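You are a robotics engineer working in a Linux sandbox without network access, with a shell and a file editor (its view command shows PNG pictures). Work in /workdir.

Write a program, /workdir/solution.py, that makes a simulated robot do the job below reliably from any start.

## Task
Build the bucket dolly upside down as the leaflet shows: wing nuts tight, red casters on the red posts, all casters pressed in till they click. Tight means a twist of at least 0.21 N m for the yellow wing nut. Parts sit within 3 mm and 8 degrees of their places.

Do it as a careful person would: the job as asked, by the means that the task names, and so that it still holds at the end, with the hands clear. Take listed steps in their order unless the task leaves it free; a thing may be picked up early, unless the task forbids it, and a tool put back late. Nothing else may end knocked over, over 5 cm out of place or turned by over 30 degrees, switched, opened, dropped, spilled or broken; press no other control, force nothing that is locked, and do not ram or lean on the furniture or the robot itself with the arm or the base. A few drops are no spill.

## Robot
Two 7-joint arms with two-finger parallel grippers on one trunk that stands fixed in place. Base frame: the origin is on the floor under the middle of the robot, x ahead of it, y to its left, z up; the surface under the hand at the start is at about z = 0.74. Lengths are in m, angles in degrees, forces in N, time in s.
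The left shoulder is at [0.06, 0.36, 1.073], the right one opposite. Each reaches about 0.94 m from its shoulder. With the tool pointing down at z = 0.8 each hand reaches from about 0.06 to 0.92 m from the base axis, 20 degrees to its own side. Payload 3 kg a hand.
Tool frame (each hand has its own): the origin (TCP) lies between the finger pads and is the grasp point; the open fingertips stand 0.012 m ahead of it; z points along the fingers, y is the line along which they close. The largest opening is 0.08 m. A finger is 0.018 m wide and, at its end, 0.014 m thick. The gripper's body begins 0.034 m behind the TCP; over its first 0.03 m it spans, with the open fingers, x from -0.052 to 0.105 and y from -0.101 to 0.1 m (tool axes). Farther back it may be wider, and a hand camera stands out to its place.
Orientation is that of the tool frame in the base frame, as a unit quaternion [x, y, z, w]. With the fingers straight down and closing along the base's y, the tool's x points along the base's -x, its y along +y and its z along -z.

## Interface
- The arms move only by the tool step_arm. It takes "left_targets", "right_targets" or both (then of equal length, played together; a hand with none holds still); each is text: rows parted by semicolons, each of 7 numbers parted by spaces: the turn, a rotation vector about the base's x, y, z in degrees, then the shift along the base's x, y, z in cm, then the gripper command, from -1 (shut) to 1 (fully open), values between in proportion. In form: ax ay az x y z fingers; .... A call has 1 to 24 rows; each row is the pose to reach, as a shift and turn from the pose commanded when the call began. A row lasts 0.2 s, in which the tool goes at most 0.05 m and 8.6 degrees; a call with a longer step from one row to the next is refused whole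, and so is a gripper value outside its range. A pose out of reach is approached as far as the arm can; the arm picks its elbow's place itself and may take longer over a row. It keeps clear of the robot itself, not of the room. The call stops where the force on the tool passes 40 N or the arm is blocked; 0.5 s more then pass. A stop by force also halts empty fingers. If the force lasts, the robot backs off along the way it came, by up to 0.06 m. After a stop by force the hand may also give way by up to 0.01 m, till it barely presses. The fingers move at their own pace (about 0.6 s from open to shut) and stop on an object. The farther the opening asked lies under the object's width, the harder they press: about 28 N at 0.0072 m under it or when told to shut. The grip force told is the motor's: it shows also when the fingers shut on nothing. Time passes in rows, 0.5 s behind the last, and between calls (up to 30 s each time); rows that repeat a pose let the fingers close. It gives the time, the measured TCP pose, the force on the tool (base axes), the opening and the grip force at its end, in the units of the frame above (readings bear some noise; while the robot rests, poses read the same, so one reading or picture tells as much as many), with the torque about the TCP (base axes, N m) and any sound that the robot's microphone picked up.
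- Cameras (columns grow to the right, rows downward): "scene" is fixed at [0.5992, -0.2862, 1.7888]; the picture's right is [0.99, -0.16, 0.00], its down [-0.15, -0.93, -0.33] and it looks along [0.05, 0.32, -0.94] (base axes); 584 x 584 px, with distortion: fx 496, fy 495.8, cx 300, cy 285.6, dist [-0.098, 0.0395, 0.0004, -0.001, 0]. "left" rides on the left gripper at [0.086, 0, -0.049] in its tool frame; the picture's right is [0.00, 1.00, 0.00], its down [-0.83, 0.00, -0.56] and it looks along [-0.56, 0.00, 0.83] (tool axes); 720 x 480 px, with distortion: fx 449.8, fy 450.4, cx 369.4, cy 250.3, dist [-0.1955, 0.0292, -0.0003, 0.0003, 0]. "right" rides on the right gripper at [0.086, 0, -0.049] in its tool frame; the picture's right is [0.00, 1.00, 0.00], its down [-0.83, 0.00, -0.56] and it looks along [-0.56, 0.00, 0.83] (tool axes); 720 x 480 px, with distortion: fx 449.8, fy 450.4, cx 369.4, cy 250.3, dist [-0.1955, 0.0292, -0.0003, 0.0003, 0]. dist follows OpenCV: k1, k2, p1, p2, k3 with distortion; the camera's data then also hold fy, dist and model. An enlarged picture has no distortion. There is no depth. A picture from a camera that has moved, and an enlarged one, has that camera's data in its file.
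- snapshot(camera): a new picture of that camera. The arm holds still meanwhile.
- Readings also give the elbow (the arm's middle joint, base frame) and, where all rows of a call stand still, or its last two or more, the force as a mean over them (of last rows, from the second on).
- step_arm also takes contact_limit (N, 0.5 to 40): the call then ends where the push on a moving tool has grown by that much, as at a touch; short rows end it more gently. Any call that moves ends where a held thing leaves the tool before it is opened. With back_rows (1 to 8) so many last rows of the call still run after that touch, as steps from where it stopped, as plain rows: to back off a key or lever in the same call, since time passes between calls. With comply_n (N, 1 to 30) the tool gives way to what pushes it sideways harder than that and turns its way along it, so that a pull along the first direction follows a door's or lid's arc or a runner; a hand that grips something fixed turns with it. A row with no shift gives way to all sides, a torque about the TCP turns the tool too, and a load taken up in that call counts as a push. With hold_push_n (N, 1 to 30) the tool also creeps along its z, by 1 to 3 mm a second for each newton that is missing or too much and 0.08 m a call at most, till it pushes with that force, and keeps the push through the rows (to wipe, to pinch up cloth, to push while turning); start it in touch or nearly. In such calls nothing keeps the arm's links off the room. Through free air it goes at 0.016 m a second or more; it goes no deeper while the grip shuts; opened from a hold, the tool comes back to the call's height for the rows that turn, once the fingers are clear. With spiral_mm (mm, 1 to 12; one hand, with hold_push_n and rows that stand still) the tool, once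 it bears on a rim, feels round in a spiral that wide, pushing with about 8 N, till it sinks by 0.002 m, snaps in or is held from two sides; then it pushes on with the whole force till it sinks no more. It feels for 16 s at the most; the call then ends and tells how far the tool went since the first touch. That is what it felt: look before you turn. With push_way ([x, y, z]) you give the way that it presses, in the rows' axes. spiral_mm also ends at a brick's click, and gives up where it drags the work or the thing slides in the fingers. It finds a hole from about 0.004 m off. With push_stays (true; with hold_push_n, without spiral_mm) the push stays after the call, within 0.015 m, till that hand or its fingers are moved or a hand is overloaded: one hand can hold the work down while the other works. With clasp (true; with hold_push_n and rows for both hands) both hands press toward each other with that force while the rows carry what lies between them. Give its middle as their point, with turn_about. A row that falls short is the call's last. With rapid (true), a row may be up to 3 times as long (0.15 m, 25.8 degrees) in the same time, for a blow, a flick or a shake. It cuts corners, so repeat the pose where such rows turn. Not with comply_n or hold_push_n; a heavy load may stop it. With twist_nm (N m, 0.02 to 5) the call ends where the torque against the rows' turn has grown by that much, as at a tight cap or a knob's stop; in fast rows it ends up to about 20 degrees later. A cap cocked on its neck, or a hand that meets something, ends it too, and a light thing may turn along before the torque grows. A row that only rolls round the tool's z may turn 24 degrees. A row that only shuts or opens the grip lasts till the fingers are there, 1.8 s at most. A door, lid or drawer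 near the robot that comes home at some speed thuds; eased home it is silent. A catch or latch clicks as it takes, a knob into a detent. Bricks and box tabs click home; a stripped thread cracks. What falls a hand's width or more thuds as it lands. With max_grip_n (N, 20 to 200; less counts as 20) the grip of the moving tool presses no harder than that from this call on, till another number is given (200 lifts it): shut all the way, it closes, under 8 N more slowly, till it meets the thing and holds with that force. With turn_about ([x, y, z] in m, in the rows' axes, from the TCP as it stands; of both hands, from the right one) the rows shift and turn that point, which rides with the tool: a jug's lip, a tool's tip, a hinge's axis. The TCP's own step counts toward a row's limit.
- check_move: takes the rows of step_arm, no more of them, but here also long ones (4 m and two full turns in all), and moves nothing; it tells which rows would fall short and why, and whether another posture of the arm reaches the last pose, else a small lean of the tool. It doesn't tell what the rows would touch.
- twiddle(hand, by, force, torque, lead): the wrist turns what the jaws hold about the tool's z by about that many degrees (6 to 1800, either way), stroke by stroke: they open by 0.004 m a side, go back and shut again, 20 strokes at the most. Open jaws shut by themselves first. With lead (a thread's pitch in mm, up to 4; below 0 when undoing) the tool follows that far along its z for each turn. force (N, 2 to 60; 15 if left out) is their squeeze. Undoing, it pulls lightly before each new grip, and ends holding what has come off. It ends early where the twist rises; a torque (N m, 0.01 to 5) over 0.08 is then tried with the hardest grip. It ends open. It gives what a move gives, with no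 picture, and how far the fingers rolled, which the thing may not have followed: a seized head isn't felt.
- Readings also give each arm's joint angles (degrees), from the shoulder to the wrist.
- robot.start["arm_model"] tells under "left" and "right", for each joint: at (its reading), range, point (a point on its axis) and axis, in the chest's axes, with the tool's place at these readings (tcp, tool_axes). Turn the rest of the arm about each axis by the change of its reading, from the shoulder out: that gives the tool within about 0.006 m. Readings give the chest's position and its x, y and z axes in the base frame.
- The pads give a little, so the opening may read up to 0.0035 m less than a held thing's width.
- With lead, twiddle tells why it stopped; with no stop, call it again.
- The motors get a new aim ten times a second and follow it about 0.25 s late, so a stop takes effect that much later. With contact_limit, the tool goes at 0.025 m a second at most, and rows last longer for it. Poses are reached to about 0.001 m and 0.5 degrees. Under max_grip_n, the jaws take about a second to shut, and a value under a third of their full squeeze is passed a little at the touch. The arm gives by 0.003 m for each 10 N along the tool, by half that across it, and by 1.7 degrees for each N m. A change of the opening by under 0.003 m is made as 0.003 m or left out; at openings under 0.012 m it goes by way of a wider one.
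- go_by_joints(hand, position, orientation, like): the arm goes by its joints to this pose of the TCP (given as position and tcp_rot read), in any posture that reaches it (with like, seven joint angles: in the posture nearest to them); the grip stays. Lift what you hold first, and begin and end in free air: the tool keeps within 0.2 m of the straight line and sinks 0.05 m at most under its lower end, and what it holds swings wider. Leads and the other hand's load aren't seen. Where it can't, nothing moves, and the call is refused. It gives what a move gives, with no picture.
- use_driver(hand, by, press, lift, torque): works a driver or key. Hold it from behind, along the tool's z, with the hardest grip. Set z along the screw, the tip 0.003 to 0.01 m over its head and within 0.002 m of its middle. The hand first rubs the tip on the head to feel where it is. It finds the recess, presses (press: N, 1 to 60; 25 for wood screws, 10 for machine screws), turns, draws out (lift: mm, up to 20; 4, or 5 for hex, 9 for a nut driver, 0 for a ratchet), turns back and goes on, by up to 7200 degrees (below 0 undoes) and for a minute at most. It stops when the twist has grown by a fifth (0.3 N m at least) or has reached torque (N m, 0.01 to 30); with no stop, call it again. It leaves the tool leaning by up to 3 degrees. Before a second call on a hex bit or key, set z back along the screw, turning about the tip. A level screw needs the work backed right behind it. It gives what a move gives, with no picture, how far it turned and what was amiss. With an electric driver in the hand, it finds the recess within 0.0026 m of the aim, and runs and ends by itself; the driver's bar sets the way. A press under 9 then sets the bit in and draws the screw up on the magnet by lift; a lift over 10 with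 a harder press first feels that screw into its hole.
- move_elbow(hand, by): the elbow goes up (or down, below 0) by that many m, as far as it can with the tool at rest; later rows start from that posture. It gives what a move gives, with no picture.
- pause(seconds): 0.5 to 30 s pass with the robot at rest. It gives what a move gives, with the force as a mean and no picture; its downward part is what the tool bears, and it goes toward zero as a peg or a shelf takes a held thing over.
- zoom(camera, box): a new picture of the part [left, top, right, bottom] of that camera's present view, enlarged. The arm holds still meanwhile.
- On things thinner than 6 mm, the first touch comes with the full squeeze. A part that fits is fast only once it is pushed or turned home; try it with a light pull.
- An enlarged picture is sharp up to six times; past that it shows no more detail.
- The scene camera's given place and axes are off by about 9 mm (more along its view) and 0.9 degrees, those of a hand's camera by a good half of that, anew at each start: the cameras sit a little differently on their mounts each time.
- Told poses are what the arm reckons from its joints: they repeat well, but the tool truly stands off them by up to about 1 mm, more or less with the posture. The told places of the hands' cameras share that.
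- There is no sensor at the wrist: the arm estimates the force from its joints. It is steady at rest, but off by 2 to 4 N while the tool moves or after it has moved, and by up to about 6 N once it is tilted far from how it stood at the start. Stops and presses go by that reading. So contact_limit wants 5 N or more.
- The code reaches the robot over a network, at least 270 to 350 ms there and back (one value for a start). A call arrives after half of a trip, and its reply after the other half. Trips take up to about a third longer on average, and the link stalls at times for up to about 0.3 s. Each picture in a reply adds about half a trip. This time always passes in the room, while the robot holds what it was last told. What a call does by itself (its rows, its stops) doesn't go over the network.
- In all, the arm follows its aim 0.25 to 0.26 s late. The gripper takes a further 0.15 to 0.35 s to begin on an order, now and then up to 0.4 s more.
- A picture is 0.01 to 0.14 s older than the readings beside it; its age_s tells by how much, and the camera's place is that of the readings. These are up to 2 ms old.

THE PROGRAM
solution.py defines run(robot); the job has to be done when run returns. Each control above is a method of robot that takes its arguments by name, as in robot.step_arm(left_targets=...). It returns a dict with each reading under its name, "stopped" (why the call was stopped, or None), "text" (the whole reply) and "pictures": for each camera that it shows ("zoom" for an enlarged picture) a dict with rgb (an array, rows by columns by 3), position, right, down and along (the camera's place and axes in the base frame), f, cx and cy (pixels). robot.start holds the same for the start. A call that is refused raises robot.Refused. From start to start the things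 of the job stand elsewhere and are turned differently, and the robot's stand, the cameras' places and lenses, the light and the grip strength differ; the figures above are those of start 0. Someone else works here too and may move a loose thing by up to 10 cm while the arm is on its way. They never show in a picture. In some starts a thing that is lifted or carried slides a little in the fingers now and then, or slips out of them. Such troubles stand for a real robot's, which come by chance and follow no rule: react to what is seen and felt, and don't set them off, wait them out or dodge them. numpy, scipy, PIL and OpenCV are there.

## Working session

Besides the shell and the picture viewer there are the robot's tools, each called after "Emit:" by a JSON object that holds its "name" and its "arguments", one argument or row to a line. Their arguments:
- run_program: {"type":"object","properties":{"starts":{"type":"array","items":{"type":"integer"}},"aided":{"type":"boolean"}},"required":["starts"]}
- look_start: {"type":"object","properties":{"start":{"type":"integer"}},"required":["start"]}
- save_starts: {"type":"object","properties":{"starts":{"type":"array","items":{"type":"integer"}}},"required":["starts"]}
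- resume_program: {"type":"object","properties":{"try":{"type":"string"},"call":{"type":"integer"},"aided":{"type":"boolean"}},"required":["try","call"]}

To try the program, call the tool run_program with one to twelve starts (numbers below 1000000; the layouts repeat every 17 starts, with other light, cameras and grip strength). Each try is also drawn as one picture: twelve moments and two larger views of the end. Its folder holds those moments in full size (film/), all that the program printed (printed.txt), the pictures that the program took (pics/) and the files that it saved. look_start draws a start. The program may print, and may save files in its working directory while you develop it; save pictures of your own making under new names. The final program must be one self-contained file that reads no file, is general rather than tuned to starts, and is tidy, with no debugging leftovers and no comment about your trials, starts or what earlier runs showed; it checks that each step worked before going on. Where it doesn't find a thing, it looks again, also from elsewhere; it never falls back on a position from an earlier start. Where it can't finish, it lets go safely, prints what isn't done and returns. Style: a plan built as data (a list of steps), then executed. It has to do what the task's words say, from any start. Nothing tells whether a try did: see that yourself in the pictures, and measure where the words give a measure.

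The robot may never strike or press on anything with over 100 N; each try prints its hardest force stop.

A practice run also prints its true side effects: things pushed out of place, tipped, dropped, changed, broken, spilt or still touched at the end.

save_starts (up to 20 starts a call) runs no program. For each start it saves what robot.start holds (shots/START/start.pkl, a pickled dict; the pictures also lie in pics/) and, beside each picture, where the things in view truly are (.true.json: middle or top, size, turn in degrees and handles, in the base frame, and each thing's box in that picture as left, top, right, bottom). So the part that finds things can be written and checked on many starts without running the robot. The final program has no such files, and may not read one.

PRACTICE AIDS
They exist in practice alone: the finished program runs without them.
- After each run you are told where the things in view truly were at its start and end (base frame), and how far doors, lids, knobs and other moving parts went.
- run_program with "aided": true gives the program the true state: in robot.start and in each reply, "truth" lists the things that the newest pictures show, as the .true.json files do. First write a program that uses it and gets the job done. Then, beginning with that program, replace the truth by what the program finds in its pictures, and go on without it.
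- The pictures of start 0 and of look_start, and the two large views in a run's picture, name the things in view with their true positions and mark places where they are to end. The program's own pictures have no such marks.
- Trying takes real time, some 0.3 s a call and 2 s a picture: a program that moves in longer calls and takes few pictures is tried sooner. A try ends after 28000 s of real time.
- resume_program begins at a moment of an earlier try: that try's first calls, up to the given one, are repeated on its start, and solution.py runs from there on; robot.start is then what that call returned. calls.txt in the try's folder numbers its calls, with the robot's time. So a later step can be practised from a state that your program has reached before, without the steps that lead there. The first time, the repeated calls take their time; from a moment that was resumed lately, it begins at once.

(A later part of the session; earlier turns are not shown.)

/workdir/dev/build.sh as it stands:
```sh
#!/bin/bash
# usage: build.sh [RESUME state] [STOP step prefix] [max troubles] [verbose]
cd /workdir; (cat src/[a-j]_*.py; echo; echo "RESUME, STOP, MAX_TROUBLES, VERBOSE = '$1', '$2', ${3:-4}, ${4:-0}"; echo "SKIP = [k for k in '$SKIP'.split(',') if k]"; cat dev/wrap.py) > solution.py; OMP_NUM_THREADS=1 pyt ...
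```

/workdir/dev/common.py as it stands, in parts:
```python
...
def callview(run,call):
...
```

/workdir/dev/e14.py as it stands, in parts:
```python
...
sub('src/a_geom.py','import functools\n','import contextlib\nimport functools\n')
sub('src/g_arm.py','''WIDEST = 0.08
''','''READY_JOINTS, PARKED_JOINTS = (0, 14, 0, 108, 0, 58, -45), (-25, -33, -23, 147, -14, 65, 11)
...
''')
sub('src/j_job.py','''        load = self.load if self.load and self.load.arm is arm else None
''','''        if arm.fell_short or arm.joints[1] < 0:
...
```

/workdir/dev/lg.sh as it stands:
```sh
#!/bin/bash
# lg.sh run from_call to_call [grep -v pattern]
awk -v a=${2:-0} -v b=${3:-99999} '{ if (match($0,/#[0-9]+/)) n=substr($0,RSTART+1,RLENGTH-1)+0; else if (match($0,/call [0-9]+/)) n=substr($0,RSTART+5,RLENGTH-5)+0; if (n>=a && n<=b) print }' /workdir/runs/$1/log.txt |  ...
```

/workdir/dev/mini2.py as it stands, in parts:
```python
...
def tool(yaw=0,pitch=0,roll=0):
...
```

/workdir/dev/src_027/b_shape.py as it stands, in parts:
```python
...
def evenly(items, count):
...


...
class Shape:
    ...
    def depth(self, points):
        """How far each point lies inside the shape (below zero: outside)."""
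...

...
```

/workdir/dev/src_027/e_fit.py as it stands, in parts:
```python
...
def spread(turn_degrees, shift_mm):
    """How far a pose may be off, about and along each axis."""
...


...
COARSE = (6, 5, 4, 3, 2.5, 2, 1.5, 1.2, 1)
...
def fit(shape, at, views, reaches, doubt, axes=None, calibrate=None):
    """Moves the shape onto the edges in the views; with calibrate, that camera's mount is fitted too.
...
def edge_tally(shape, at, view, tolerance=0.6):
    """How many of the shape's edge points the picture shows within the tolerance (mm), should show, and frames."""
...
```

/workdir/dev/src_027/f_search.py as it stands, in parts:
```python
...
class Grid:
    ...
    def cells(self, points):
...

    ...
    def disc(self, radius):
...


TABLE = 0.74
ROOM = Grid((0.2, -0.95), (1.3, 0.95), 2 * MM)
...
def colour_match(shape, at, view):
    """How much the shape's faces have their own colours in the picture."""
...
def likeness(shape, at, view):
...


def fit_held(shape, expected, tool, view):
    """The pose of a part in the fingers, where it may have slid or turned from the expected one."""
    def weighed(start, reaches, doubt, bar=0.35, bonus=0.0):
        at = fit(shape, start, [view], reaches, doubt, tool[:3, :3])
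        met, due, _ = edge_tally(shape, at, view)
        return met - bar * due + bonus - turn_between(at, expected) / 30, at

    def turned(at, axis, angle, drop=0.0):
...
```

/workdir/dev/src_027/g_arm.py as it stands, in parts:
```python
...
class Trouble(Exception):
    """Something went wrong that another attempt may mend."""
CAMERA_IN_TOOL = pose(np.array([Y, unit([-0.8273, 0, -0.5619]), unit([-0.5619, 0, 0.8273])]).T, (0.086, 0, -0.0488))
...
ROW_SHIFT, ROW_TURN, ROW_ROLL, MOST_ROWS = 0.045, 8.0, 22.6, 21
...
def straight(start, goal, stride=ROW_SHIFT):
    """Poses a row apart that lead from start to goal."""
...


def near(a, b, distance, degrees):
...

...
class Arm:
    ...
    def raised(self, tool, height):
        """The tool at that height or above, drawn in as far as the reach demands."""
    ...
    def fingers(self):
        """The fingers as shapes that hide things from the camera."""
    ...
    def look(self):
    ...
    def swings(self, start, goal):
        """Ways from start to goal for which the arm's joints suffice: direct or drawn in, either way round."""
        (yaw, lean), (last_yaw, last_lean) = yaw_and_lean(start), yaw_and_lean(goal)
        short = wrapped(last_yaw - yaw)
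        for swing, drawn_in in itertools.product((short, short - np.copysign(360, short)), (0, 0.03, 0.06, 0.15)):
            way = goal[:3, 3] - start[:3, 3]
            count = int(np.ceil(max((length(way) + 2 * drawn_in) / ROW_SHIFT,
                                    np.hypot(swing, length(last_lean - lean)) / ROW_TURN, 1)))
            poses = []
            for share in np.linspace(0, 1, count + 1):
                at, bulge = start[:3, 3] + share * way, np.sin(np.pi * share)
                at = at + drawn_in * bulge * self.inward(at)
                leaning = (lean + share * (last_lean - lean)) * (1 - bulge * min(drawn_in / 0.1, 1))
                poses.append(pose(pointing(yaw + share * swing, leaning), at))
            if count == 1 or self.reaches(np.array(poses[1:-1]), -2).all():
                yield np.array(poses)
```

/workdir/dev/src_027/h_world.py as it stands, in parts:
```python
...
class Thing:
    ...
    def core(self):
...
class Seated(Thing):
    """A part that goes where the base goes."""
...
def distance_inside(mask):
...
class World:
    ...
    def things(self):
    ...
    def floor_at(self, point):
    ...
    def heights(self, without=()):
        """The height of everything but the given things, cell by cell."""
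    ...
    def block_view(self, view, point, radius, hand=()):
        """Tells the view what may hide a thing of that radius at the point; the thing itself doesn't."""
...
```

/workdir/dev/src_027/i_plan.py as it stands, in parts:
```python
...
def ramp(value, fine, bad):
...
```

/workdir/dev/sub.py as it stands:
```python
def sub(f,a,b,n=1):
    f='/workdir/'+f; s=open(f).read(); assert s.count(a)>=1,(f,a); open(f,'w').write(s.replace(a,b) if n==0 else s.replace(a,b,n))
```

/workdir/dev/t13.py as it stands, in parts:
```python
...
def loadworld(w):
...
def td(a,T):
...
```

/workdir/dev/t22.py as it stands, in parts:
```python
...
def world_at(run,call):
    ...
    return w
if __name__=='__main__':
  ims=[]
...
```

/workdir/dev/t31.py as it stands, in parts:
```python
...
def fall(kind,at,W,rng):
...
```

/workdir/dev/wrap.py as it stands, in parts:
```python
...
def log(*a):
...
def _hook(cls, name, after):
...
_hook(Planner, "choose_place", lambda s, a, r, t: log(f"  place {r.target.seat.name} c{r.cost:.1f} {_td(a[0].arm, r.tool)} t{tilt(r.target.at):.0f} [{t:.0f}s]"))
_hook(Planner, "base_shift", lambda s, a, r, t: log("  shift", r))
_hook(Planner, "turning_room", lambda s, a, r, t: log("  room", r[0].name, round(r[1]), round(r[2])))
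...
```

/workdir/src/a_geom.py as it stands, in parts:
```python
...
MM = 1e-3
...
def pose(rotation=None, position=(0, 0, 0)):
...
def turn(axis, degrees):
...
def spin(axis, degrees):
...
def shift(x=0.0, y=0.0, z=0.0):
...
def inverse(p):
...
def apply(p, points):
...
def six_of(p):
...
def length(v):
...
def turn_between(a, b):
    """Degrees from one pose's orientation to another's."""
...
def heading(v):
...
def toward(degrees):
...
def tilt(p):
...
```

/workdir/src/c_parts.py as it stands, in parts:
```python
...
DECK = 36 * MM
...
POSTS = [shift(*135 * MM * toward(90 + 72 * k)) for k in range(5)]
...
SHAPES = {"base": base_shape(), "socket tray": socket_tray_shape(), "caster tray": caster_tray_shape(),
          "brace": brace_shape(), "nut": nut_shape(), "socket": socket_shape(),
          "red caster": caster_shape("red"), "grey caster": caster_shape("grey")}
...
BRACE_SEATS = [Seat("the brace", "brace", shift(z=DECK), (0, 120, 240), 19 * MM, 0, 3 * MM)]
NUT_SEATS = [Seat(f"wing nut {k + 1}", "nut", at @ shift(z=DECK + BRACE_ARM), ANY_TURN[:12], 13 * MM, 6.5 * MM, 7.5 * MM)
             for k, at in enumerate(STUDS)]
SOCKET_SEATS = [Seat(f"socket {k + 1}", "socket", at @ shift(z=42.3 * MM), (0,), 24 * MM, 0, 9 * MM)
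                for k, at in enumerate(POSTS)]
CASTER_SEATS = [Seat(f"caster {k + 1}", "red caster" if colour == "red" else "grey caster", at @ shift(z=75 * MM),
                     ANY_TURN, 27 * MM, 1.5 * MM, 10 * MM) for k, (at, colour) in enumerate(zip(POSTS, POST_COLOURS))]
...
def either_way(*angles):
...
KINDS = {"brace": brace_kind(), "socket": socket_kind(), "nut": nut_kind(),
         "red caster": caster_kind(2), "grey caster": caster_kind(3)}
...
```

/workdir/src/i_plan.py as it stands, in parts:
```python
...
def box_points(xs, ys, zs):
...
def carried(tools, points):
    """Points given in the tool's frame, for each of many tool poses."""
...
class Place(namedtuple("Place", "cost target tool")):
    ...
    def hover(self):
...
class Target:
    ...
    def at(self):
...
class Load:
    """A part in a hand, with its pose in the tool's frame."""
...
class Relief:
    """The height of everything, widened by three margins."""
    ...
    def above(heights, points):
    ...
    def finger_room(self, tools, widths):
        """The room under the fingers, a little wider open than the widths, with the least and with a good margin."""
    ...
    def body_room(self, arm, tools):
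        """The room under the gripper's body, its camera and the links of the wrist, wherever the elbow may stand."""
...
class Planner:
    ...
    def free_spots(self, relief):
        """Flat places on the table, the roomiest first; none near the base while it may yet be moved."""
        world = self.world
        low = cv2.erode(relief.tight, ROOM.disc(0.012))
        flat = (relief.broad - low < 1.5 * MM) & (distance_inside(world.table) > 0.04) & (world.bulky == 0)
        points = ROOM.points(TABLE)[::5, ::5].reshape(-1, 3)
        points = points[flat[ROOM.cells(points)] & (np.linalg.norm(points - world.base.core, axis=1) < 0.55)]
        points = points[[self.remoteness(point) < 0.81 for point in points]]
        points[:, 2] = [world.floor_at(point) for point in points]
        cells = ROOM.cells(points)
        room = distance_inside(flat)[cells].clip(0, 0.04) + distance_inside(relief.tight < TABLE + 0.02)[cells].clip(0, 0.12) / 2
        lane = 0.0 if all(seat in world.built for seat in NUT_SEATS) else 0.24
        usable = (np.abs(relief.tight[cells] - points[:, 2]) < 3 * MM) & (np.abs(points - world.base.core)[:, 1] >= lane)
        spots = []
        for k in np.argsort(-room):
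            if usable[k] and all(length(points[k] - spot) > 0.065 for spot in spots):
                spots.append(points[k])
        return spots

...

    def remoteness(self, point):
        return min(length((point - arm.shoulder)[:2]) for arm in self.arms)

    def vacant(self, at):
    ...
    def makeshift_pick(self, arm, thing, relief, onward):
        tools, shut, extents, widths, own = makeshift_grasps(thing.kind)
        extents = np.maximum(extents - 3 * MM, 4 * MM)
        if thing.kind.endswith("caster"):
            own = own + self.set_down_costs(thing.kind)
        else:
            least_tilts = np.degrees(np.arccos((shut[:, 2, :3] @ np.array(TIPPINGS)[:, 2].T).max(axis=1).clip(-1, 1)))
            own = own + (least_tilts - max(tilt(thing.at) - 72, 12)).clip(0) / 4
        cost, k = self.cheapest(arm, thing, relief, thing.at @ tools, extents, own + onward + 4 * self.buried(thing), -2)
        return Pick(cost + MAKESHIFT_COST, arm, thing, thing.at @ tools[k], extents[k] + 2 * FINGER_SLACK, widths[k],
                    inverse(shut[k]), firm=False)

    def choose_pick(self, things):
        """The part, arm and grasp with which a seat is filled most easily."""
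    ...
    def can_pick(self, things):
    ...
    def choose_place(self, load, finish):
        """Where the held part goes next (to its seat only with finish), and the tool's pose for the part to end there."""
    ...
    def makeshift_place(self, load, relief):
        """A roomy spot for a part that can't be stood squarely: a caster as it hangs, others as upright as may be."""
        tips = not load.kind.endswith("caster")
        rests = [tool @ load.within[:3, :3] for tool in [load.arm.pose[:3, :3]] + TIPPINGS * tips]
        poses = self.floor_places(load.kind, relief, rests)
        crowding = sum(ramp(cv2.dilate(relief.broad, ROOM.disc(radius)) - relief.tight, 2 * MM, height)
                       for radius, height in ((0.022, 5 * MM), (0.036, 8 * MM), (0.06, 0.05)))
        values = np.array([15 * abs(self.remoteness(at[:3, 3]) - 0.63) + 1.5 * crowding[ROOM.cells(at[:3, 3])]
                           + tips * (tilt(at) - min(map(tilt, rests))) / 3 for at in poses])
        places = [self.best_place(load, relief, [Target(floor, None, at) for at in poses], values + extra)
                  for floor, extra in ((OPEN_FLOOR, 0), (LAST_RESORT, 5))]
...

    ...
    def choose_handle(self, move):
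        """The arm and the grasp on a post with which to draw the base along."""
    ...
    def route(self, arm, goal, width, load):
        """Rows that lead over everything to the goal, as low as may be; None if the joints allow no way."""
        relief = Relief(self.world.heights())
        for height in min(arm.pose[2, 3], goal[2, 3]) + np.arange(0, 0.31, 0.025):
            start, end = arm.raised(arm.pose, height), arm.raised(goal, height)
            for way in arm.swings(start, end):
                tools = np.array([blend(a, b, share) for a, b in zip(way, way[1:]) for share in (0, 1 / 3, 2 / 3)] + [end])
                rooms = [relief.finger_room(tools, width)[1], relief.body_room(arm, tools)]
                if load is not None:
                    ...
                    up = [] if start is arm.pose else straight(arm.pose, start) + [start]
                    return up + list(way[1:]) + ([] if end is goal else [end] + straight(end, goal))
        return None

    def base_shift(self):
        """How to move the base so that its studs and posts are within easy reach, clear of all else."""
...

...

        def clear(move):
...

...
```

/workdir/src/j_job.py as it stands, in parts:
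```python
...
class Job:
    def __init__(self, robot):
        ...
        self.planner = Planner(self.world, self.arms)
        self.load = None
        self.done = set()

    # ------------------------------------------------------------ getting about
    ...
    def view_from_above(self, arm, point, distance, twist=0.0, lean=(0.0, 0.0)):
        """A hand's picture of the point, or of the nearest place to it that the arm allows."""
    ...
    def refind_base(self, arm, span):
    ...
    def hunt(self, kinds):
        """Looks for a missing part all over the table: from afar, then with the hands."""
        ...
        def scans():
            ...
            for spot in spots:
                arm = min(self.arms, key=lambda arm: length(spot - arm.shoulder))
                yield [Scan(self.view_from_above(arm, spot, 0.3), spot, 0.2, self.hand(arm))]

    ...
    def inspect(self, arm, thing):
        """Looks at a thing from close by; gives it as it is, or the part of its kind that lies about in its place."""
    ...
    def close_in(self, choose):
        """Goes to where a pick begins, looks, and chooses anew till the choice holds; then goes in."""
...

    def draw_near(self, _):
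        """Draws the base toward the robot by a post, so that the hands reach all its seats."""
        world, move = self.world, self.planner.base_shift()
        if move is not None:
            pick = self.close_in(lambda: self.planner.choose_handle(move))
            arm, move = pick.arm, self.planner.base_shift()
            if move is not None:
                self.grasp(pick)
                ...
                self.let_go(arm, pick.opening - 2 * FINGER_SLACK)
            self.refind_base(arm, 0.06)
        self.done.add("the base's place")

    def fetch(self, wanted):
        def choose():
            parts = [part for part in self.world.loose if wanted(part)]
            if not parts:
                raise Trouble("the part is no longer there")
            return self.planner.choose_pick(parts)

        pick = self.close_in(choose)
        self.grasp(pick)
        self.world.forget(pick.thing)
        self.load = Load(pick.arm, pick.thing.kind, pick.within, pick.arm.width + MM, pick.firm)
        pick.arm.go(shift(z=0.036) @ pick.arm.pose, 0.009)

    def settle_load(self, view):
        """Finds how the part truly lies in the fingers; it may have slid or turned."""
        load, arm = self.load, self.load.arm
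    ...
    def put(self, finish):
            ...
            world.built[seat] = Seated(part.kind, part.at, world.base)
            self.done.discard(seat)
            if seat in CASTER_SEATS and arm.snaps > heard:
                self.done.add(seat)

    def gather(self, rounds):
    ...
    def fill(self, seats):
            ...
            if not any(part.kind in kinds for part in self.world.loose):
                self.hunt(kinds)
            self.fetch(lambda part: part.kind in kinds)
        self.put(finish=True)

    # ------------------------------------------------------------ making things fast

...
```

```bash
cd /workdir/dev; python - <<'EOF'
from sub import sub
sub('src/i_plan.py','lane = 0.0 if all(seat in world.built for seat in NUT_SEATS) else 0.24','lane = 0.0 if world.built else 0.24')
EOF
cat > t32.py <<'EOF'
from t31 import *
def trial(W,kind,rng,n):
    arms=[Arm(Fake,'left'),Arm(Fake,'right')]
    for a in arms: a.pose=a.parking
    P=Planner(W,arms); m=P.base_shift()
    if m is not None: W.base.at=shift(*m)@W.base.at
    done=BRACE_SEATS+(NUT_SEATS[1:] if kind=='nut' else NUT_SEATS+SOCKET_SEATS[2:] if kind=='socket' else NUT_SEATS+SOCKET_SEATS)
    W.loose=[x for x in W.loose if (x.kind.endswith('caster') and x.kind!=kind) or (x.kind=='socket' and kind=='nut')]
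    for s in done: W.built[s]=Seated(s.kind,W.base.at@s.at,W.base)
    sh=SHAPES[kind]; things=W.things()
    for _ in range(n):
        for _ in range(500):
            spot=W.base.core+rng.uniform(.03,.24)*toward(rng.uniform(0,360)); t0=rng.choice([0,90,90,90,90,180])
            if kind.endswith('caster'):
                t0=int(rng.integers(4)); at=pose(turn(Z,rng.uniform(0,360))@KINDS[kind].set_down[t0]); at[:3,3]=spot*(1,1,0)-(at[:3,:3]@sh.core)*(1,1,0); at[2,3]=W.floor_at(spot)-(sh.corners@at[2,:3]).min()
            else: at=fall(kind,pose(turn(X,t0),spot),W,rng)
            pts=apply(at,sh.points)
            if all((t.shape.depth(apply(inverse(t.at),pts))<.3*MM).all() for t in things) and distance_inside(W.table)[ROOM.cells(spot)]>.015: break
        t=Thing(kind,at); W.loose.append(t)
        try: p=P.choose_pick([t]); r=f"c{p.cost:.0f} w{p.width*1e3:.0f}"
        except Trouble: R=Relief(W.heights([t])); r=f"FAIL {min(P.makeshift_pick(a,t,R,0).cost for a in arms):.0f}"
        loc=apply(inverse(W.base.at),t.core); post=min(length((loc-p_[:3,3])[:2]) for p_ in POSTS)
        print(kind,t0,f"r {length(loc[:2])*1e3:.0f} post {post*1e3:.0f} floor {(W.floor_at(t.core)-TABLE)*1e3:.0f} x {t.core[0]:.2f}",r,flush=True); W.loose.remove(t)
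for s in sys.argv[2:]:
    trial(loadworld(pickle.load(open(f'/workdir/dev/world{s}.pkl','rb'))),sys.argv[1],np.random.default_rng(int(s)),8)
EOF
export OMP_NUM_THREADS=1; (python t32.py nut 0 1 2 3 4 5 6 7 8 9 > /tmp/a.txt 2>&1 & python t32.py socket 0 1 2 3 4 5 6 7 8 9 > /tmp/b.txt 2>&1; wait); wc -l /tmp/a.txt /tmp/b.txt; grep -h "FAIL\|Error" /tmp/a.txt /tmp/b.txt
```

```text
  80 /tmp/a.txt
  80 /tmp/b.txt
 160 total
nut 90 r 158 post 25 floor 0 x 0.64 FAIL inf
nut 90 r 209 post 81 floor 0 x 0.87 FAIL inf
nut 90 r 167 post 37 floor 0 x 0.67 FAIL inf
nut 180 r 156 post 55 floor 4 x 0.67 FAIL inf
nut 90 r 172 post 85 floor 0 x 0.82 FAIL 40
nut 90 r 233 post 105 floor 4 x 0.69 FAIL inf
nut 90 r 138 post 23 floor 0 x 0.82 FAIL inf
nut 90 r 145 post 46 floor 0 x 0.83 FAIL inf
nut 90 r 194 post 64 floor 0 x 0.88 FAIL inf
nut 90 r 180 post 55 floor 0 x 0.83 FAIL inf
nut 90 r 171 post 39 floor 0 x 0.84 FAIL inf
nut 90 r 126 post 16 floor 0 x 0.70 FAIL inf
nut 90 r 206 post 74 floor 0 x 0.84 FAIL 41
nut 90 r 210 post 77 floor 0 x 0.89 FAIL inf
nut 180 r 158 post 84 floor 0 x 0.64 FAIL inf
nut 180 r 135 post 48 floor 0 x 0.81 FAIL inf
nut 90 r 144 post 28 floor 0 x 0.59 FAIL inf
nut 90 r 213 post 99 floor 0 x 0.89 FAIL 45
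nut 90 r 193 post 62 floor 0 x 0.84 FAIL inf
nut 90 r 141 post 55 floor 0 x 0.66 FAIL inf
nut 90 r 147 post 78 floor 0 x 0.84 FAIL inf
socket 90 r 155 post 23 floor 0 x 0.64 FAIL 42
socket 90 r 165 post 59 floor 4 x 0.67 FAIL inf
socket 90 r 222 post 91 floor 0 x 0.89 FAIL 42
```

```bash
cd /workdir/dev; python - <<'EOF'
from sub import sub
sub('src/i_plan.py','max(tilt(thing.at) - 72, 12)).clip(0) / 4','max(tilt(thing.at) - 72, 12)).clip(0, 52) / 4')
s=open('/workdir/src/i_plan.py').read()
a=s.index('    def base_shift(self):')
s=s[:a]+'''    def clear_moves(self, moves):
        """Those of the moves on which the base stays on the table and runs into nothing."""
        world, base = self.world, self.world.base
        others = cv2.dilate(world.heights([base, *world.built.values()]), ROOM.disc(6 * MM))
        outline, on_table = apply(base.at, base.shape.points), distance_inside(world.table)
        for move in moves:
            way = outline + np.linspace(0, 1, 17)[:, None, None] * move
            grazed = (others[ROOM.cells(way)] > way[..., 2] + 2 * MM).sum(axis=1)
            if not move.any() or grazed.max() <= grazed[0] and on_table[ROOM.cells(base.core + move)] > 0.125:
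                yield move

    def base_shift(self):
        """How to move the base so that its studs and posts are within easy reach."""
        def shortfall(move):
            def far(seats):
                return np.array([self.remoteness(apply(self.world.base.at, seat.at[:3, 3]) + move) for seat in seats])
            return 10 * np.sum((far(NUT_SEATS) - 0.775).clip(0)) + np.sum((far(CASTER_SEATS) - 0.785).clip(0)) + 0.15 * length(move)

        best = next(self.clear_moves(sorted(box_points(range(0, -201, -5), range(-60, 61, 10), [0]), key=shortfall)))
        return best if shortfall(best) < shortfall(np.zeros(3)) - 0.012 else None

    def freeing_shift(self, part):
        """How to move the base aside so that a part that lies too close to it can be picked."""
        base, home = self.world.base, self.world.base.at
        away = heading(base.core - part.core)
        moves = [far * toward(away + angle) for far in (0.05, 0.085, 0.12) for angle in sorted(either_way(0, 30, 55, 80), key=abs)]
        for move in list(self.clear_moves(moves)):
            base.at = shift(*move) @ home
            free = self.can_pick([part])
            base.at = home
            self.outlooks.clear()
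            if free:
                return move
        raise Trouble(f"the {part.kind} lies where no hand gets at it")
'''
open('/workdir/src/i_plan.py','w').write(s)
s=open('t32.py').read()
s=s.replace('''        except Trouble: R=Relief(W.heights([t])); r=f"FAIL {min(P.makeshift_pick(a,t,R,0).cost for a in arms):.0f}"''','''        except Trouble:
            t1=time.time(); P.outlooks.clear()
            try: m=P.freeing_shift(t); r=f"SHIFT {(m*1e3).round()}"; P.choose_handle(m)
            except Trouble as e: r=f"FAIL {e}"
            r+=f" {time.time()-t1:.0f}s"''')
open('t32.py','w').write(s)
EOF
export OMP_NUM_THREADS=1; (python t32.py nut 0 1 2 3 4  > /tmp/a.txt 2>&1 & python t32.py nut 5 6 7 8 9 > /tmp/b.txt 2>&1; wait); wc -l /tmp/a.txt /tmp/b.txt; grep -h "FAIL\|Error\|SHIFT" /tmp/a.txt /tmp/b.txt
```

```text
  40 /tmp/a.txt
  40 /tmp/b.txt
  80 total
nut 90 r 158 post 25 floor 0 x 0.64 SHIFT [  6. -50.   0.] 6s
nut 90 r 209 post 81 floor 0 x 0.87 SHIFT [-21. -45.   0.] 5s
nut 90 r 167 post 37 floor 0 x 0.67 SHIFT [-8. 49.  0.] 6s
nut 180 r 156 post 55 floor 4 x 0.67 SHIFT [ 7. 50.  0.] 4s
nut 90 r 233 post 105 floor 4 x 0.69 FAIL the nut lies where no hand gets at it 46s
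nut 90 r 138 post 23 floor 0 x 0.82 SHIFT [ 4. 50.  0.] 4s
nut 90 r 145 post 46 floor 0 x 0.83 FAIL the nut lies where no hand gets at it 0s
nut 90 r 194 post 64 floor 0 x 0.88 FAIL the nut lies where no hand gets at it 0s
nut 90 r 180 post 55 floor 0 x 0.83 SHIFT [-39. -32.   0.] 5s
nut 90 r 171 post 39 floor 0 x 0.84 SHIFT [-45.  22.   0.] 6s
nut 90 r 126 post 16 floor 0 x 0.70 SHIFT [-3. 50.  0.] 6s
nut 90 r 210 post 77 floor 0 x 0.89 FAIL the nut lies where no hand gets at it 42s
nut 180 r 158 post 84 floor 0 x 0.64 SHIFT [14. 48.  0.] 5s
nut 180 r 135 post 48 floor 0 x 0.81 SHIFT [-35.  35.   0.] 6s
nut 90 r 144 post 28 floor 0 x 0.59 SHIFT [31. 40.  0.] 7s
nut 90 r 193 post 62 floor 0 x 0.84 FAIL the nut lies where no hand gets at it 0s
nut 90 r 141 post 55 floor 0 x 0.66 SHIFT [-5. 85.  0.] 34s
nut 90 r 147 post 78 floor 0 x 0.84 FAIL the nut lies where no hand gets at it 0s
```

```bash
cd /workdir/dev; python - <<'EOF'
from sub import sub
sub('src/j_job.py','''    def draw_near(self, _):
        """Draws the base toward the robot by a post, so that the hands reach all its seats."""
        world, move = self.world, self.planner.base_shift()
        if move is not None:
            pick = self.close_in(lambda: self.planner.choose_handle(move))
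            arm, move = pick.arm, self.planner.base_shift()
''','''    def drag_base(self, choose_move):
        """Draws the base along by a post; the move is chosen anew after a close look."""
        world, move = self.world, choose_move()
        if move is not None:
            pick = self.close_in(lambda: self.planner.choose_handle(move))
            arm, move = pick.arm, choose_move()
''')
sub('src/j_job.py','''            self.refind_base(arm, 0.06)
        self.done.add("the base's place")
''','''            self.refind_base(arm, 0.06)

    def draw_near(self, _):
        """Draws the base toward the robot, so that the hands reach all its seats."""
        self.drag_base(self.planner.base_shift)
        self.moved_aside = False
        self.done.add("the base's place")

    def make_room(self, part):
        """Takes a close look at a part that no grasp suits, and moves the base aside if that frees it."""
        arm = self.planner.nearest_arm(part.core)
        self.view_from_above(arm, part.core, 0.2, -45 * arm.side)
        part = self.inspect(arm, part)
        if not self.planner.can_pick([part]):
            move, self.moved_aside = self.planner.freeing_shift(part), True
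            self.drag_base(lambda: move)
            self.planner.outlooks.clear()
''')
sub('src/j_job.py','''        self.load = None
        self.done = set()
''','''        self.load, self.moved_aside = None, False
        self.done = set()
''')
sub('src/j_job.py','''            self.done.discard(seat)
            if seat in CASTER''','''            self.done.discard(seat)
            if self.moved_aside:
                self.done.discard("the base's place")
            if seat in CASTER''')
sub('src/j_job.py','''                self.hunt(kinds)
            self.fetch(''','''                self.hunt(kinds)
            parts = [part for part in self.world.loose if part.kind in kinds]
            if not self.planner.can_pick(parts):
                self.make_room(min(parts, key=lambda part: length(part.core - self.world.base.core)))
            self.fetch(''')
sub('src/j_job.py','''                arm = min(self.arms, key=lambda arm: length(spot - arm.shoulder))
''','''                arm = self.planner.nearest_arm(spot)
''')
sub('src/i_plan.py','''    def remoteness(self, point):
        return min(length((point - arm.shoulder)[:2]) for arm in self.arms)
''','''    def nearest_arm(self, point):
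        return min(self.arms, key=lambda arm: length(point - arm.shoulder))

    def remoteness(self, point):
        return length((point - self.nearest_arm(point).shoulder)[:2])
''')
EOF
cat > t33.py <<'EOF'
from t22 import *
def cases(pat):
    for f in sorted(glob.glob(f'/workdir/runs/{pat}/held/*.pkl')):
        run=f.split('/')[3]; call=int(os.path.basename(f)[:-4]); kind,within,width=pickle.load(open(f,'rb'))
        try: v=callview(run,call); w=world_at(run,call)
        except Exception as e: continue
        a=Arm(Fake,v.camera.name); a.pose=v.told@inverse(CAMERA_IN_TOOL); a.width=width; sh=SHAPES[kind]; ex=a.pose@within
        w.block_view(v,apply(ex,sh.core),sh.radius,a.fingers()); yield run,call,kind,sh,ex,a,v
def fit_held2(shape, expected, tool, view):
    def weighed(start, reaches, doubt, bar=0.35, bonus=0.0):
        at = fit(shape, start, [view], reaches, doubt, tool[:3, :3])
        met, due, _ = edge_tally(shape, at, view)
        return met * min(1.0, 0.4 + colour_match(shape, at, view)) - bar * due + bonus - turn_between(at, expected) / 30, at
    def turned(at, axis, angle, drop=0.0):
        return weighed(shift(z=-drop) @ tool @ spin(axis, angle) @ inverse(tool) @ at, COARSE, spread((4, 5, 4), (6, 1, 6)))
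    options = [weighed(expected, COARSE[3:], spread((1.5, 2.5, 1.5), (1.2, 0.5, 1.2)), 0.3, 1.5)]
    options += [turned(expected, Y, angle, drop) for angle in either_way(0, 10, 22, 38, 60) for drop in (0, 6 * MM)]
    if likeness(shape, max(options, key=lambda option: option[0])[1], view) < 0.8:
        options += [turned(expected, axis, angle) for axis in (X, Z) for angle in either_way(12, 28)]
    for count in (4, 2, 1, 0):
        options.sort(key=lambda option: -option[0])
        if likeness(shape, options[0][1], view) > 0.8:
            break
        options += [turned(at, axis, angle) for _, at in options[:count] for axis in (X, Y, Z) for angle in (-9, 9)]
    return options[0][1]
if __name__=='__main__':
  n=0
  for pat in sys.argv[1:]:
    for run,call,kind,sh,ex,a,v in cases(pat):
        p=fit_held(sh,ex,a.pose,v); q=fit_held2(sh,ex,a.pose,v); n+=1
        D=lambda x: (np.degrees(six_of(inverse(a.pose)@x@inverse(ex)@a.pose)[:3]).round().tolist(),round(likeness(sh,x,v),2),round(colour_match(sh,x,v),2))
        if not near(p,q,1*MM,3) or likeness(sh,p,v)<.55: print(run,call,kind,D(p),D(q),flush=True)
  print(n,'cases')
EOF
export OMP_NUM_THREADS=1; (timeout 560 python t33.py '027*[02468]'  > /tmp/a.txt 2>&1 & timeout 560 python t33.py '027*[13579]' '026*' > /tmp/b.txt 2>&1; wait); cat /tmp/a.txt /tmp/b.txt
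```

```text
027_start128 224 nut ([-1.0, 35.0, 0.0], np.float64(0.64), 0.71) ([-1.0, -2.0, -20.0], np.float64(0.8), 0.89)
027_start128 91 nut ([0.0, -1.0, -0.0], np.float64(0.53), 0.37) ([0.0, -1.0, -0.0], np.float64(0.53), 0.37)
027_start130 39 red caster ([0.0, -1.0, 0.0], np.float64(0.21), 0.8) ([-12.0, 2.0, -0.0], np.float64(0.28), 0.67)
027_start134 40 red caster ([9.0, -0.0, 1.0], np.float64(0.35), 1.0) ([9.0, -0.0, 1.0], np.float64(0.35), 1.0)
027_start136 151 nut ([0.0, -0.0, 1.0], np.float64(0.47), 0.33) ([0.0, -0.0, 1.0], np.float64(0.47), 0.33)
027_start140 156 nut ([-0.0, 0.0, -0.0], np.float64(0.46), 0.35) ([-0.0, 0.0, -0.0], np.float64(0.46), 0.35)
82 cases
027_start129 88 nut ([0.0, 1.0, -0.0], np.float64(0.53), 0.39) ([0.0, 1.0, -0.0], np.float64(0.53), 0.39)
027_start131 81 nut ([1.0, 5.0, -0.0], np.float64(0.67), 0.5) ([0.0, -1.0, -0.0], np.float64(0.68), 0.55)
027_start135 374 red caster ([0.0, -2.0, 8.0], np.float64(0.29), 0.8) ([0.0, -2.0, 8.0], np.float64(0.29), 0.8)
027_start135 419 red caster ([0.0, 1.0, 0.0], np.float64(0.31), 0.8) ([0.0, 1.0, 0.0], np.float64(0.31), 0.8)
027_start135 64 nut ([0.0, -1.0, -0.0], np.float64(0.57), 0.45) ([1.0, 3.0, -0.0], np.float64(0.66), 0.51)
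63 cases
```

```bash
cd /workdir/dev; python - <<'EOF'
from sub import sub
sub('src/f_search.py','''        return met - bar * due + bonus - turn_between(at, expected) / 30, at
''','''        return met * min(1.0, 0.4 + colour_match(shape, at, view)) - bar * due + bonus - turn_between(at, expected) / 30, at
''')
sub('src/f_search.py','''    for count in (4, 2, 1, 0):
        options.sort(key=lambda option: -option[0])
        if likeness(shape, options[0][1], view) > 0.8:
            break
''','''    for count in (4, 2, 1, 0):
        options.sort(key=lambda option: -option[0])
        if likeness(shape, options[0][1], view) > 0.8:
            break
        if count == 4:
            options += [turned(expected, axis, angle) for axis in (X, Z) for angle in either_way(12, 28)]
''')
sub('dev/wrap.py','''_hook(Planner, "base_shift",''','''_hook(Planner, "freeing_shift", lambda s, a, r, t: log("  FREEING", r))
_hook(Planner, "base_shift",''')
EOF
cd ..; dev/build.sh 027_start128/st/121.gz tighten 8
```

```text
built
```

Emit:
{"name": "resume_program", "arguments": {
  "try": "runs/027_start128",
  "call": 121
}}

```text
start 128: the program ran to its end; ended at 1266 s after 418 calls; force stops 0; side effects: dolly nut0 on the floor; picture: runs/028_start128/film.png
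truly, at the start (base frame, m): dolly base middle [0.765, -0.086, 0.773], turned -92.0 degrees; three-armed brace middle [0.81, 0.17, 0.755], turned -90.0 degrees; white caster socket middle [0.586, 0.242, 0.76], turned -176.0 degrees; white caster socket middle [0.651, 0.288, 0.756], turned 57.0 degrees; white caster socket middle [0.6, 0.12, 0.76], turned -90.0 degrees; white caster socket middle [0.773, 0.284, 0.756], turned 160.0 degrees; white caster socket middle [0.633, 0.18, 0.76], turned 34.0 degrees; yellow wing nut middle [0.679, 0.219, 0.753], turned -86.0 degrees; yellow wing nut middle [0.698, 0.18, 0.753], turned 2.0 degrees; yellow wing nut middle [0.705, 0.12, 0.753], turned 0.0 degrees; grey caster middle [0.602, -0.348, 0.791], turned -90.0 degrees; red caster middle [0.67, -0.423, 0.755], turned -117.0 degrees; grey caster middle [0.774, -0.355, 0.759], turned 16.0 degrees; grey caster middle [0.863, -0.41, 0.763], turned 70.0 degrees; red caster middle [0.881, -0.316, 0.766], turned 38.0 degrees; teal caster tray middle [0.73, -0.345, 0.757], turned -90.0 degrees
truly, at the end (base frame, m): dolly base middle [0.687, -0.12, 0.773], turned -93.0 degrees; three-armed brace middle [0.689, -0.12, 0.787], turned -93.0 degrees; white caster socket middle [0.586, 0.242, 0.76], turned -176.0 degrees; white caster socket middle [0.651, 0.288, 0.756], turned 57.0 degrees; white caster socket middle [0.6, 0.12, 0.76], turned -90.0 degrees; white caster socket middle [0.773, 0.284, 0.756], turned 160.0 degrees; white caster socket middle [0.633, 0.18, 0.76], turned 34.0 degrees; yellow wing nut middle [0.491, 0.537, 0.008], turned -178.0 degrees; yellow wing nut middle [0.648, -0.068, 0.797], turned -3.0 degrees; yellow wing nut middle [0.643, -0.168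, 0.797], turned -3.0 degrees; grey caster middle [0.602, -0.348, 0.791], turned -90.0 degrees; red caster middle [0.67, -0.423, 0.755], turned -117.0 degrees; grey caster middle [0.774, -0.355, 0.759], turned 16.0 degrees; grey caster middle [0.863, -0.41, 0.763], turned 70.0 degrees; red caster middle [0.77, -0.491, 0.756], turned 180.0 degrees; teal towel middle [0.698, -0.62, 0.759], its own corners [[0.714, -0.612, 0.741], [0.76, -0.699, 0.741], [0.715, -0.652, 0.791], [0.6, -0.523, 0.741]], 29% lying open
set the wing nuts on the studs: stopped in row 11 (right hand): the held thing left the tool; the commanded pose is now the measured one
set the wing nuts on the studs: no nut is in sight
set the wing nuts on the studs: no nut is in sight
set the wing nuts on the studs: no nut is in sight
set the wing nuts on the studs: no nut is in sight
set the wing nuts on the studs: no nut is in sight
set the wing nuts on the studs: no nut is in sight
set the wing nuts on the studs: no nut is in sight
set the wing nuts on the studs: no nut is in sight
```

```bash
cd /workdir; W=200 dev/lg.sh 028_start128 121 160 "review\|seek [bsrg]" | head -50
```

```text
== find the parts [call 121, t 0, real 374, cpu 1]
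  seek nut 1 [[688.0, -79.0, 785.0, 88]] [3s]
== set the wing nuts on the studs [call 126, t 326, real 404, cpu 14]
  pick nut c27.6 w18/24 l (0.694,-0.077,0.790) lean 5@16 tw 122 bend 50 sl 42 part [684.0, -73.9, 785.3] yaw 39.8 tilt 88.2 [8s]
  pick nut c27.6 w18/24 l (0.694,-0.077,0.790) lean 5@16 tw 122 bend 50 sl 42 part [684.0, -73.9, 785.3] yaw 39.8 tilt 88.2 [0s]
  seen nut q 0.81 [684.8, -74.5, 785.4] yaw 37.7 tilt 89.0  hand yaw 39.3
  pick nut c26.0 w18/24 l (0.695,-0.078,0.790) lean 6@27 tw 122 bend 51 sl 41 part [684.8, -74.5, 785.4] yaw 37.7 tilt 89.0 [0s]
    #131 step l 7 {cl: 8.0}   p [0.6942, -0.0794, 0.7902] yaw 37.5 F [-0.6, 1.1, 0.4] Tz 0.01 w 0.0242
    shut w 0.0175 F [-0.6, 1.2, 0.3]
  grasped w 0.0175 f 38.6 joints [40.0, 61.0, -6.0, 66.0, 0.0, 51.0, 74.0]
  place a free spot c5.2 l (0.675,-0.027,0.788) lean 0@180 tw 107 bend 47 sl 76 t90 [8s]
  held q 0.77 turn [4.5, 19.0, -0.5] shift [0.3, -1.8, -1.2]  joints [34.0, 51.0, -2.0, 81.0, 2.0, 48.0, 61.0]
  place a free spot c5.0 l (0.675,-0.027,0.787) lean 0@180 tw 92 bend 47 sl 76 t86 [2s]
  held q 0.71 turn [-0.4, 0.2, 0.1] shift [0.1, 0.0, -0.0]  joints [32.0, 51.0, 0.0, 80.0, -0.0, 48.0, 47.0]
    #139 step l 1 {cl: 6}   p [0.6758, -0.0257, 0.789] yaw 15.1 F [0.9, -0.3, 0.3] Tz -0.04 w 0.0175
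  seen nut q 0.82 [667.3, -21.2, 784.2] yaw 19.1 tilt 83.7  hand yaw 15.1
== set the wing nuts on the studs [call 142, t 395, real 538, cpu 46]
  pick nut c18.5 w30/37 r (0.669,-0.031,0.794) lean 14@85 tw -59 bend 33 sl 132 part [667.3, -21.2, 784.2] yaw 19.1 tilt 83.7 [7s]
  pick nut c18.5 w30/37 r (0.669,-0.031,0.794) lean 14@85 tw -59 bend 33 sl 132 part [667.3, -21.2, 784.2] yaw 19.1 tilt 83.7 [0s]
  seen nut q 0.86 [667.0, -20.3, 783.5] yaw 20.3 tilt 91.1  hand yaw 113.3
  pick nut c19.7 w30/37 r (0.670,-0.030,0.794) lean 16@74 tw -48 bend 28 sl 139 part [667.0, -20.3, 783.5] yaw 20.3 tilt 91.1 [0s]
    #148 step r 7 {cl: 8.0}   p [0.6698, -0.0303, 0.7943] yaw 100.0 F [0.5, -0.4, -0.6] Tz -0.01 w 0.0367
    shut w 0.0211 F [-0.8, -0.2, 4.5]
  grasped w 0.0211 f 37.9 joints [12.0, 45.0, 16.0, 100.0, 1.0, 26.0, -78.0]
  place a free spot c9.0 r (0.602,-0.115,0.793) lean 52@-30 tw 11 bend 44 sl 220 t28 [8s]
    #151 step r 21 {} STOP 11 (right hand): the held thing left the tool thud p [0.5015, -0.1442, 0.8366] yaw 129.9 F [-0.7, 0.1, 0.0] Tz 0.0 w 0.0
  TROUBLE STOP 11 (right hand): the held thing left the tool
== get clear [call 151, t 433, real 603, cpu 63]
    shut w 0.0 F [-0.5, 0.3, 0.7]
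    shut w 0.0 F [-0.4, 0.3, 0.7]
== find the parts [call 154, t 437, real 607, cpu 63]
  seek nut 1 [] [3s]
== set the wing nuts on the studs [call 160, t 443, real 634, cpu 75]
```

View /workdir/runs/028_start128/film.png

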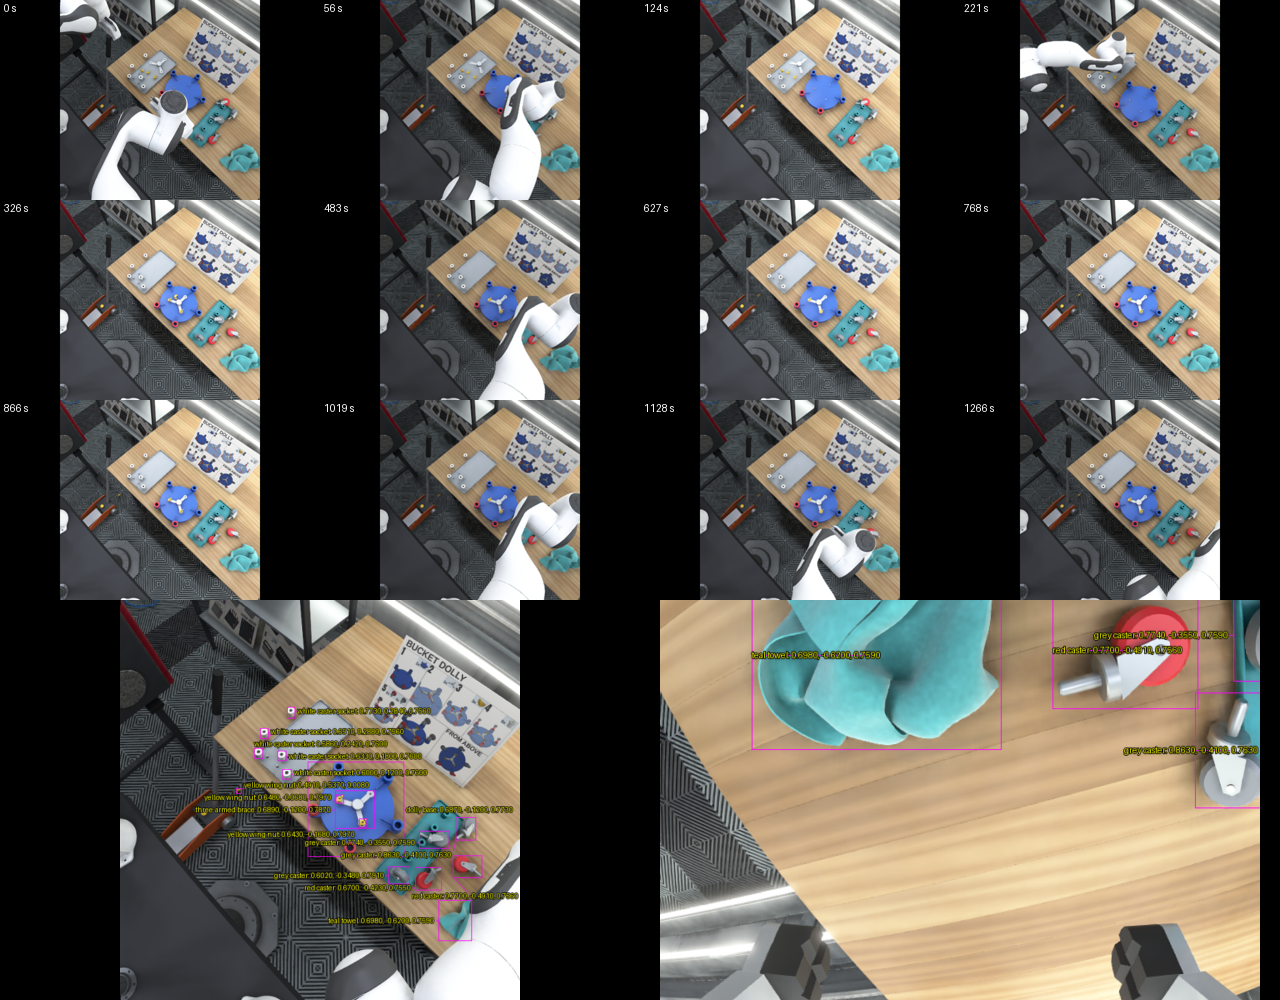

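```bash
cd /workdir/dev; cat > t34.py <<'EOF'
from t22 import *
from t13 import td
W=world_at('028_start128',142); arms=[Arm(Fake,'left'),Arm(Fake,'right')]
for a in arms: a.pose=a.parking
P=Planner(W,arms); t=[x for x in W.loose if x.kind=='nut'][0]; t.at=pose(turn(Z,20.3)@turn(X,91.1)@turn(Z,0),(.667,-.0203,.7835)) if 0 else t.at
p=P.choose_pick([t]); a=p.arm; W.loose.remove(t); load=Load(a,'nut',p.within,p.width,p.firm); a.pose=shift(z=.036)@p.tool
q=P.choose_place(load,True); print(td(a,a.pose),'->',td(a,q.hover),q.cost)
D=distance_inside(W.table); relief=Relief(W.heights())
for height in min(a.pose[2,3],q.hover[2,3])+np.arange(0,.11,.025):
    s,e=a.raised(a.pose,height),a.raised(q.hover,height)
    for way in a.swings(s,e):
        print(round(height,3),len(way),'inside',D[ROOM.cells(way[:,:3,3])].min().round(3),'room',relief.finger_room(way,.03)[1].min().round(3),relief.body_room(a,way).min().round(3),relief.above(relief.wide,carried(way@load.within,evenly(SHAPES['nut'].points,80))).min().round(3))
print([round(float(D[ROOM.cells(np.array([x,-.1]))]),3) for x in (.5,.55,.6,.65)])
EOF
OMP_NUM_THREADS=1 python t34.py; grep -c "NO ROUTE" ../runs/02[4-7]*/log.txt | tr '\n' ' '
```

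```text
(0.67,-0.03) lean 14@85 tw -58 bend 35 sl 136 -> (0.76,0.15) lean 52@-0 tw -43 bend 30 sl 14 10.17159302630657
0.778 12 inside 0.158 room 0.004 -0.012 -0.003
0.778 12 inside 0.158 room 0.009 -0.007 0.018
0.778 12 inside 0.146 room 0.011 -0.005 0.018
0.778 13 inside 0.074 room -0.018 0.01 -0.02
0.803 12 inside 0.158 room 0.011 0.009 0.004
0.803 12 inside 0.158 room 0.014 0.015 0.031
0.803 12 inside 0.146 room 0.025 0.018 0.028
0.803 13 inside 0.074 room -0.004 0.033 -0.008
0.828 12 inside 0.158 room 0.016 0.026 0.011
0.828 12 inside 0.158 room 0.018 0.029 0.036
0.828 12 inside 0.146 room 0.036 0.04 0.035
0.828 13 inside 0.074 room 0.009 0.048 0.004
0.853 12 inside 0.158 room 0.039 0.049 0.034
0.853 12 inside 0.158 room 0.041 0.052 0.059
0.853 12 inside 0.146 room 0.059 0.063 0.058
0.853 13 inside 0.074 room 0.032 0.071 0.028
0.878 12 inside 0.158 room 0.064 0.074 0.059
0.878 12 inside 0.158 room 0.066 0.077 0.084
0.878 12 inside 0.146 room 0.084 0.088 0.083
0.878 13 inside 0.074 room 0.057 0.096 0.053
[0.0, 0.04, 0.09, 0.14]
../runs/024_start104/log.txt:0 ../runs/024_start110/log.txt:0 ../runs/024_start115/log.txt:0 ../runs/024_start116/log.txt:0 ../runs/025_start120/log.txt:0 ../runs/025_start121/log.txt:0 ../runs/025_start122/log.txt:0 ../runs/025_start123/log.txt:0 ../runs/025_start124/log.txt:0 ../runs/025_start125/log.txt:0 ../runs/026_start123/log.txt:0 ../runs/027_start128/log.txt:0 ../runs/027_start129/log.txt:0 ../runs/027_start130/log.txt:0 ../runs/027_start131/log.txt:0 ../runs/027_start134/log.txt:0 ../runs/027_start135/log.txt:0 ../runs/027_start136/log.txt:0 ../runs/027_start140/log.txt:0 
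```

```bash
cd /workdir/dev; python - <<'EOF'
from sub import sub
sub('src/i_plan.py','''        """Rows that lead over everything to the goal, as low as may be; None if the joints allow no way."""
        relief = Relief(self.world.heights())
        for height in min(arm.pose[2, 3], goal[2, 3]) + np.arange(0, 0.31, 0.025):
            start, end = arm.raised(arm.pose, height), arm.raised(goal, height)
            for way in arm.swings(start, end):
                tools''','''        """Rows that lead over everything to the goal, low and with a load over the table; None if the joints allow no way."""
        relief, on_table = Relief(self.world.heights()), distance_inside(self.world.table)
        best, least = None, np.inf
        for rise in np.arange(0, 0.31, 0.025):
            start, end = (arm.raised(tool, min(arm.pose[2, 3], goal[2, 3]) + rise) for tool in (arm.pose, goal))
            for way in arm.swings(start, end):
                inside = on_table[ROOM.cells(way[:, :3, 3])]
                cost = rise + 5 * (load is not None) * max(min(0.09, inside[0], inside[-1]) - inside.min() - 0.005, 0)
                if cost >= least:
                    continue
                tools''')
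sub('src/i_plan.py','''                    return up + list(way[1:]) + ([] if end is goal else [end] + straight(end, goal))
        return None
''','''                    best, least = up + list(way[1:]) + ([] if end is goal else [end] + straight(end, goal)), cost
            if least <= rise:
                break
        return best
''')
sub('src/i_plan.py','''        values = np.array([15 * abs''','''        crowding += 2 * ramp(distance_inside(self.world.table), 0.1, 0.04) + 3 * (relief.tight > TABLE + DECK / 2)
        values = np.array([15 * abs''')
sub('src/g_arm.py','''        """Ways from start to goal for which the arm's joints suffice: direct or drawn in, either way round."""''',
'''        """Ways from start to goal for which the arm's joints suffice: direct, drawn in or bowed out, either way round."""''')
sub('src/g_arm.py','(0, 0.03, 0.06, 0.15)):','(0, 0.03, 0.06, 0.15, -0.07)):')
sub('src/g_arm.py','''(length(way) + 2 * drawn_in) / ROW_SHIFT''','''(length(way) + 2 * abs(drawn_in)) / ROW_SHIFT''')
sub('src/g_arm.py','''min(drawn_in / 0.1, 1))''','''min(abs(drawn_in) / 0.1, 1))''')
EOF
OMP_NUM_THREADS=1 python t34.py | head -3; sed -n 20,45p t13.py
```

```text
(0.67,-0.03) lean 14@85 tw -58 bend 35 sl 136 -> (0.76,0.15) lean 52@-0 tw -43 bend 30 sl 14 10.17159302630657
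0.778 12 inside 0.158 room 0.004 -0.012 -0.003
0.778 12 inside 0.158 room 0.009 -0.007 0.018
    if m is not None: W.base.at=shift(*m)@W.base.at
    def trav(a,g,w,load):
        nonlocal noroute
        for o in arms:
            if o is not a: o.pose=o.parking
        r=P.route(a,g,w,load); a.pose=g
        if r is None: noroute+=1; print('     NO ROUTE')
        return len(r or [])
    for seats in([],BRACE_SEATS,NUT_SEATS,SOCKET_SEATS,CASTER_SEATS):
        if seats is SOCKET_SEATS: print('  turn',[(r[0].name,round(r[2]-r[1])) for r in(P.turning_room(W.built[s],W.built[s].at[:3,3]+.02*Z,.038) for s in NUT_SEATS)])
        for _ in range(14):
            todo=[s for s in seats if s not in W.built]
            P.outlooks.clear(); cand=[x for x in W.loose if (x.kind in {s.kind for s in todo} if seats else P.remoteness(x.core)>.835)]
            if not cand: break
            t=time.time()
            try:
                p=P.choose_pick(cand); a=p.arm
                r1=trav(a,p.tool@shift(z=-STAND_OFF),p.width,None); W.loose.remove(p.thing); load=Load(a,p.thing.kind,p.within,p.width); a.pose=shift(z=.035)@p.tool
                q=P.choose_place(load,bool(seats)); r2=trav(a,shift(z=q.target.seat.mouth+HOVER)@q.tool,p.width,load); a.pose=q.tool@shift(z=-STAND_OFF); n+=1
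            except Trouble as e: print('  TROUBLE',e); break
            s=q.target.seat; at=q.tool@load.within
            if s in todo and s.kind==load.kind: W.built[s]=Seated(load.kind,at,W.base)
            else: W.loose.append(Thing(load.kind,at))
            if verbose and(seats is CASTER_SEATS or s not in todo or p.cost>5): print(f"  {a.name[0]} {load.kind:11} t{tilt(p.thing.at):.0f} w{p.width*1e3:.0f}/{p.opening*1e3:.0f} c{p.cost:.1f} {td(a,p.tool)} -> {s.name}{'' if s in W.built else '*'} c{q.cost:.1f} t{tilt(at):.0f} {td(a,q.tool)} rows {r1},{r2} {time.time()-t:.0f}s")
    print('  press',[round(P.choose_touch(W.built[s]).cost,1) for s in CASTER_SEATS if s in W.built])
    print('  moves',n,'left',[s.name for s in CASTER_SEATS+SOCKET_SEATS if s not in W.built])
```

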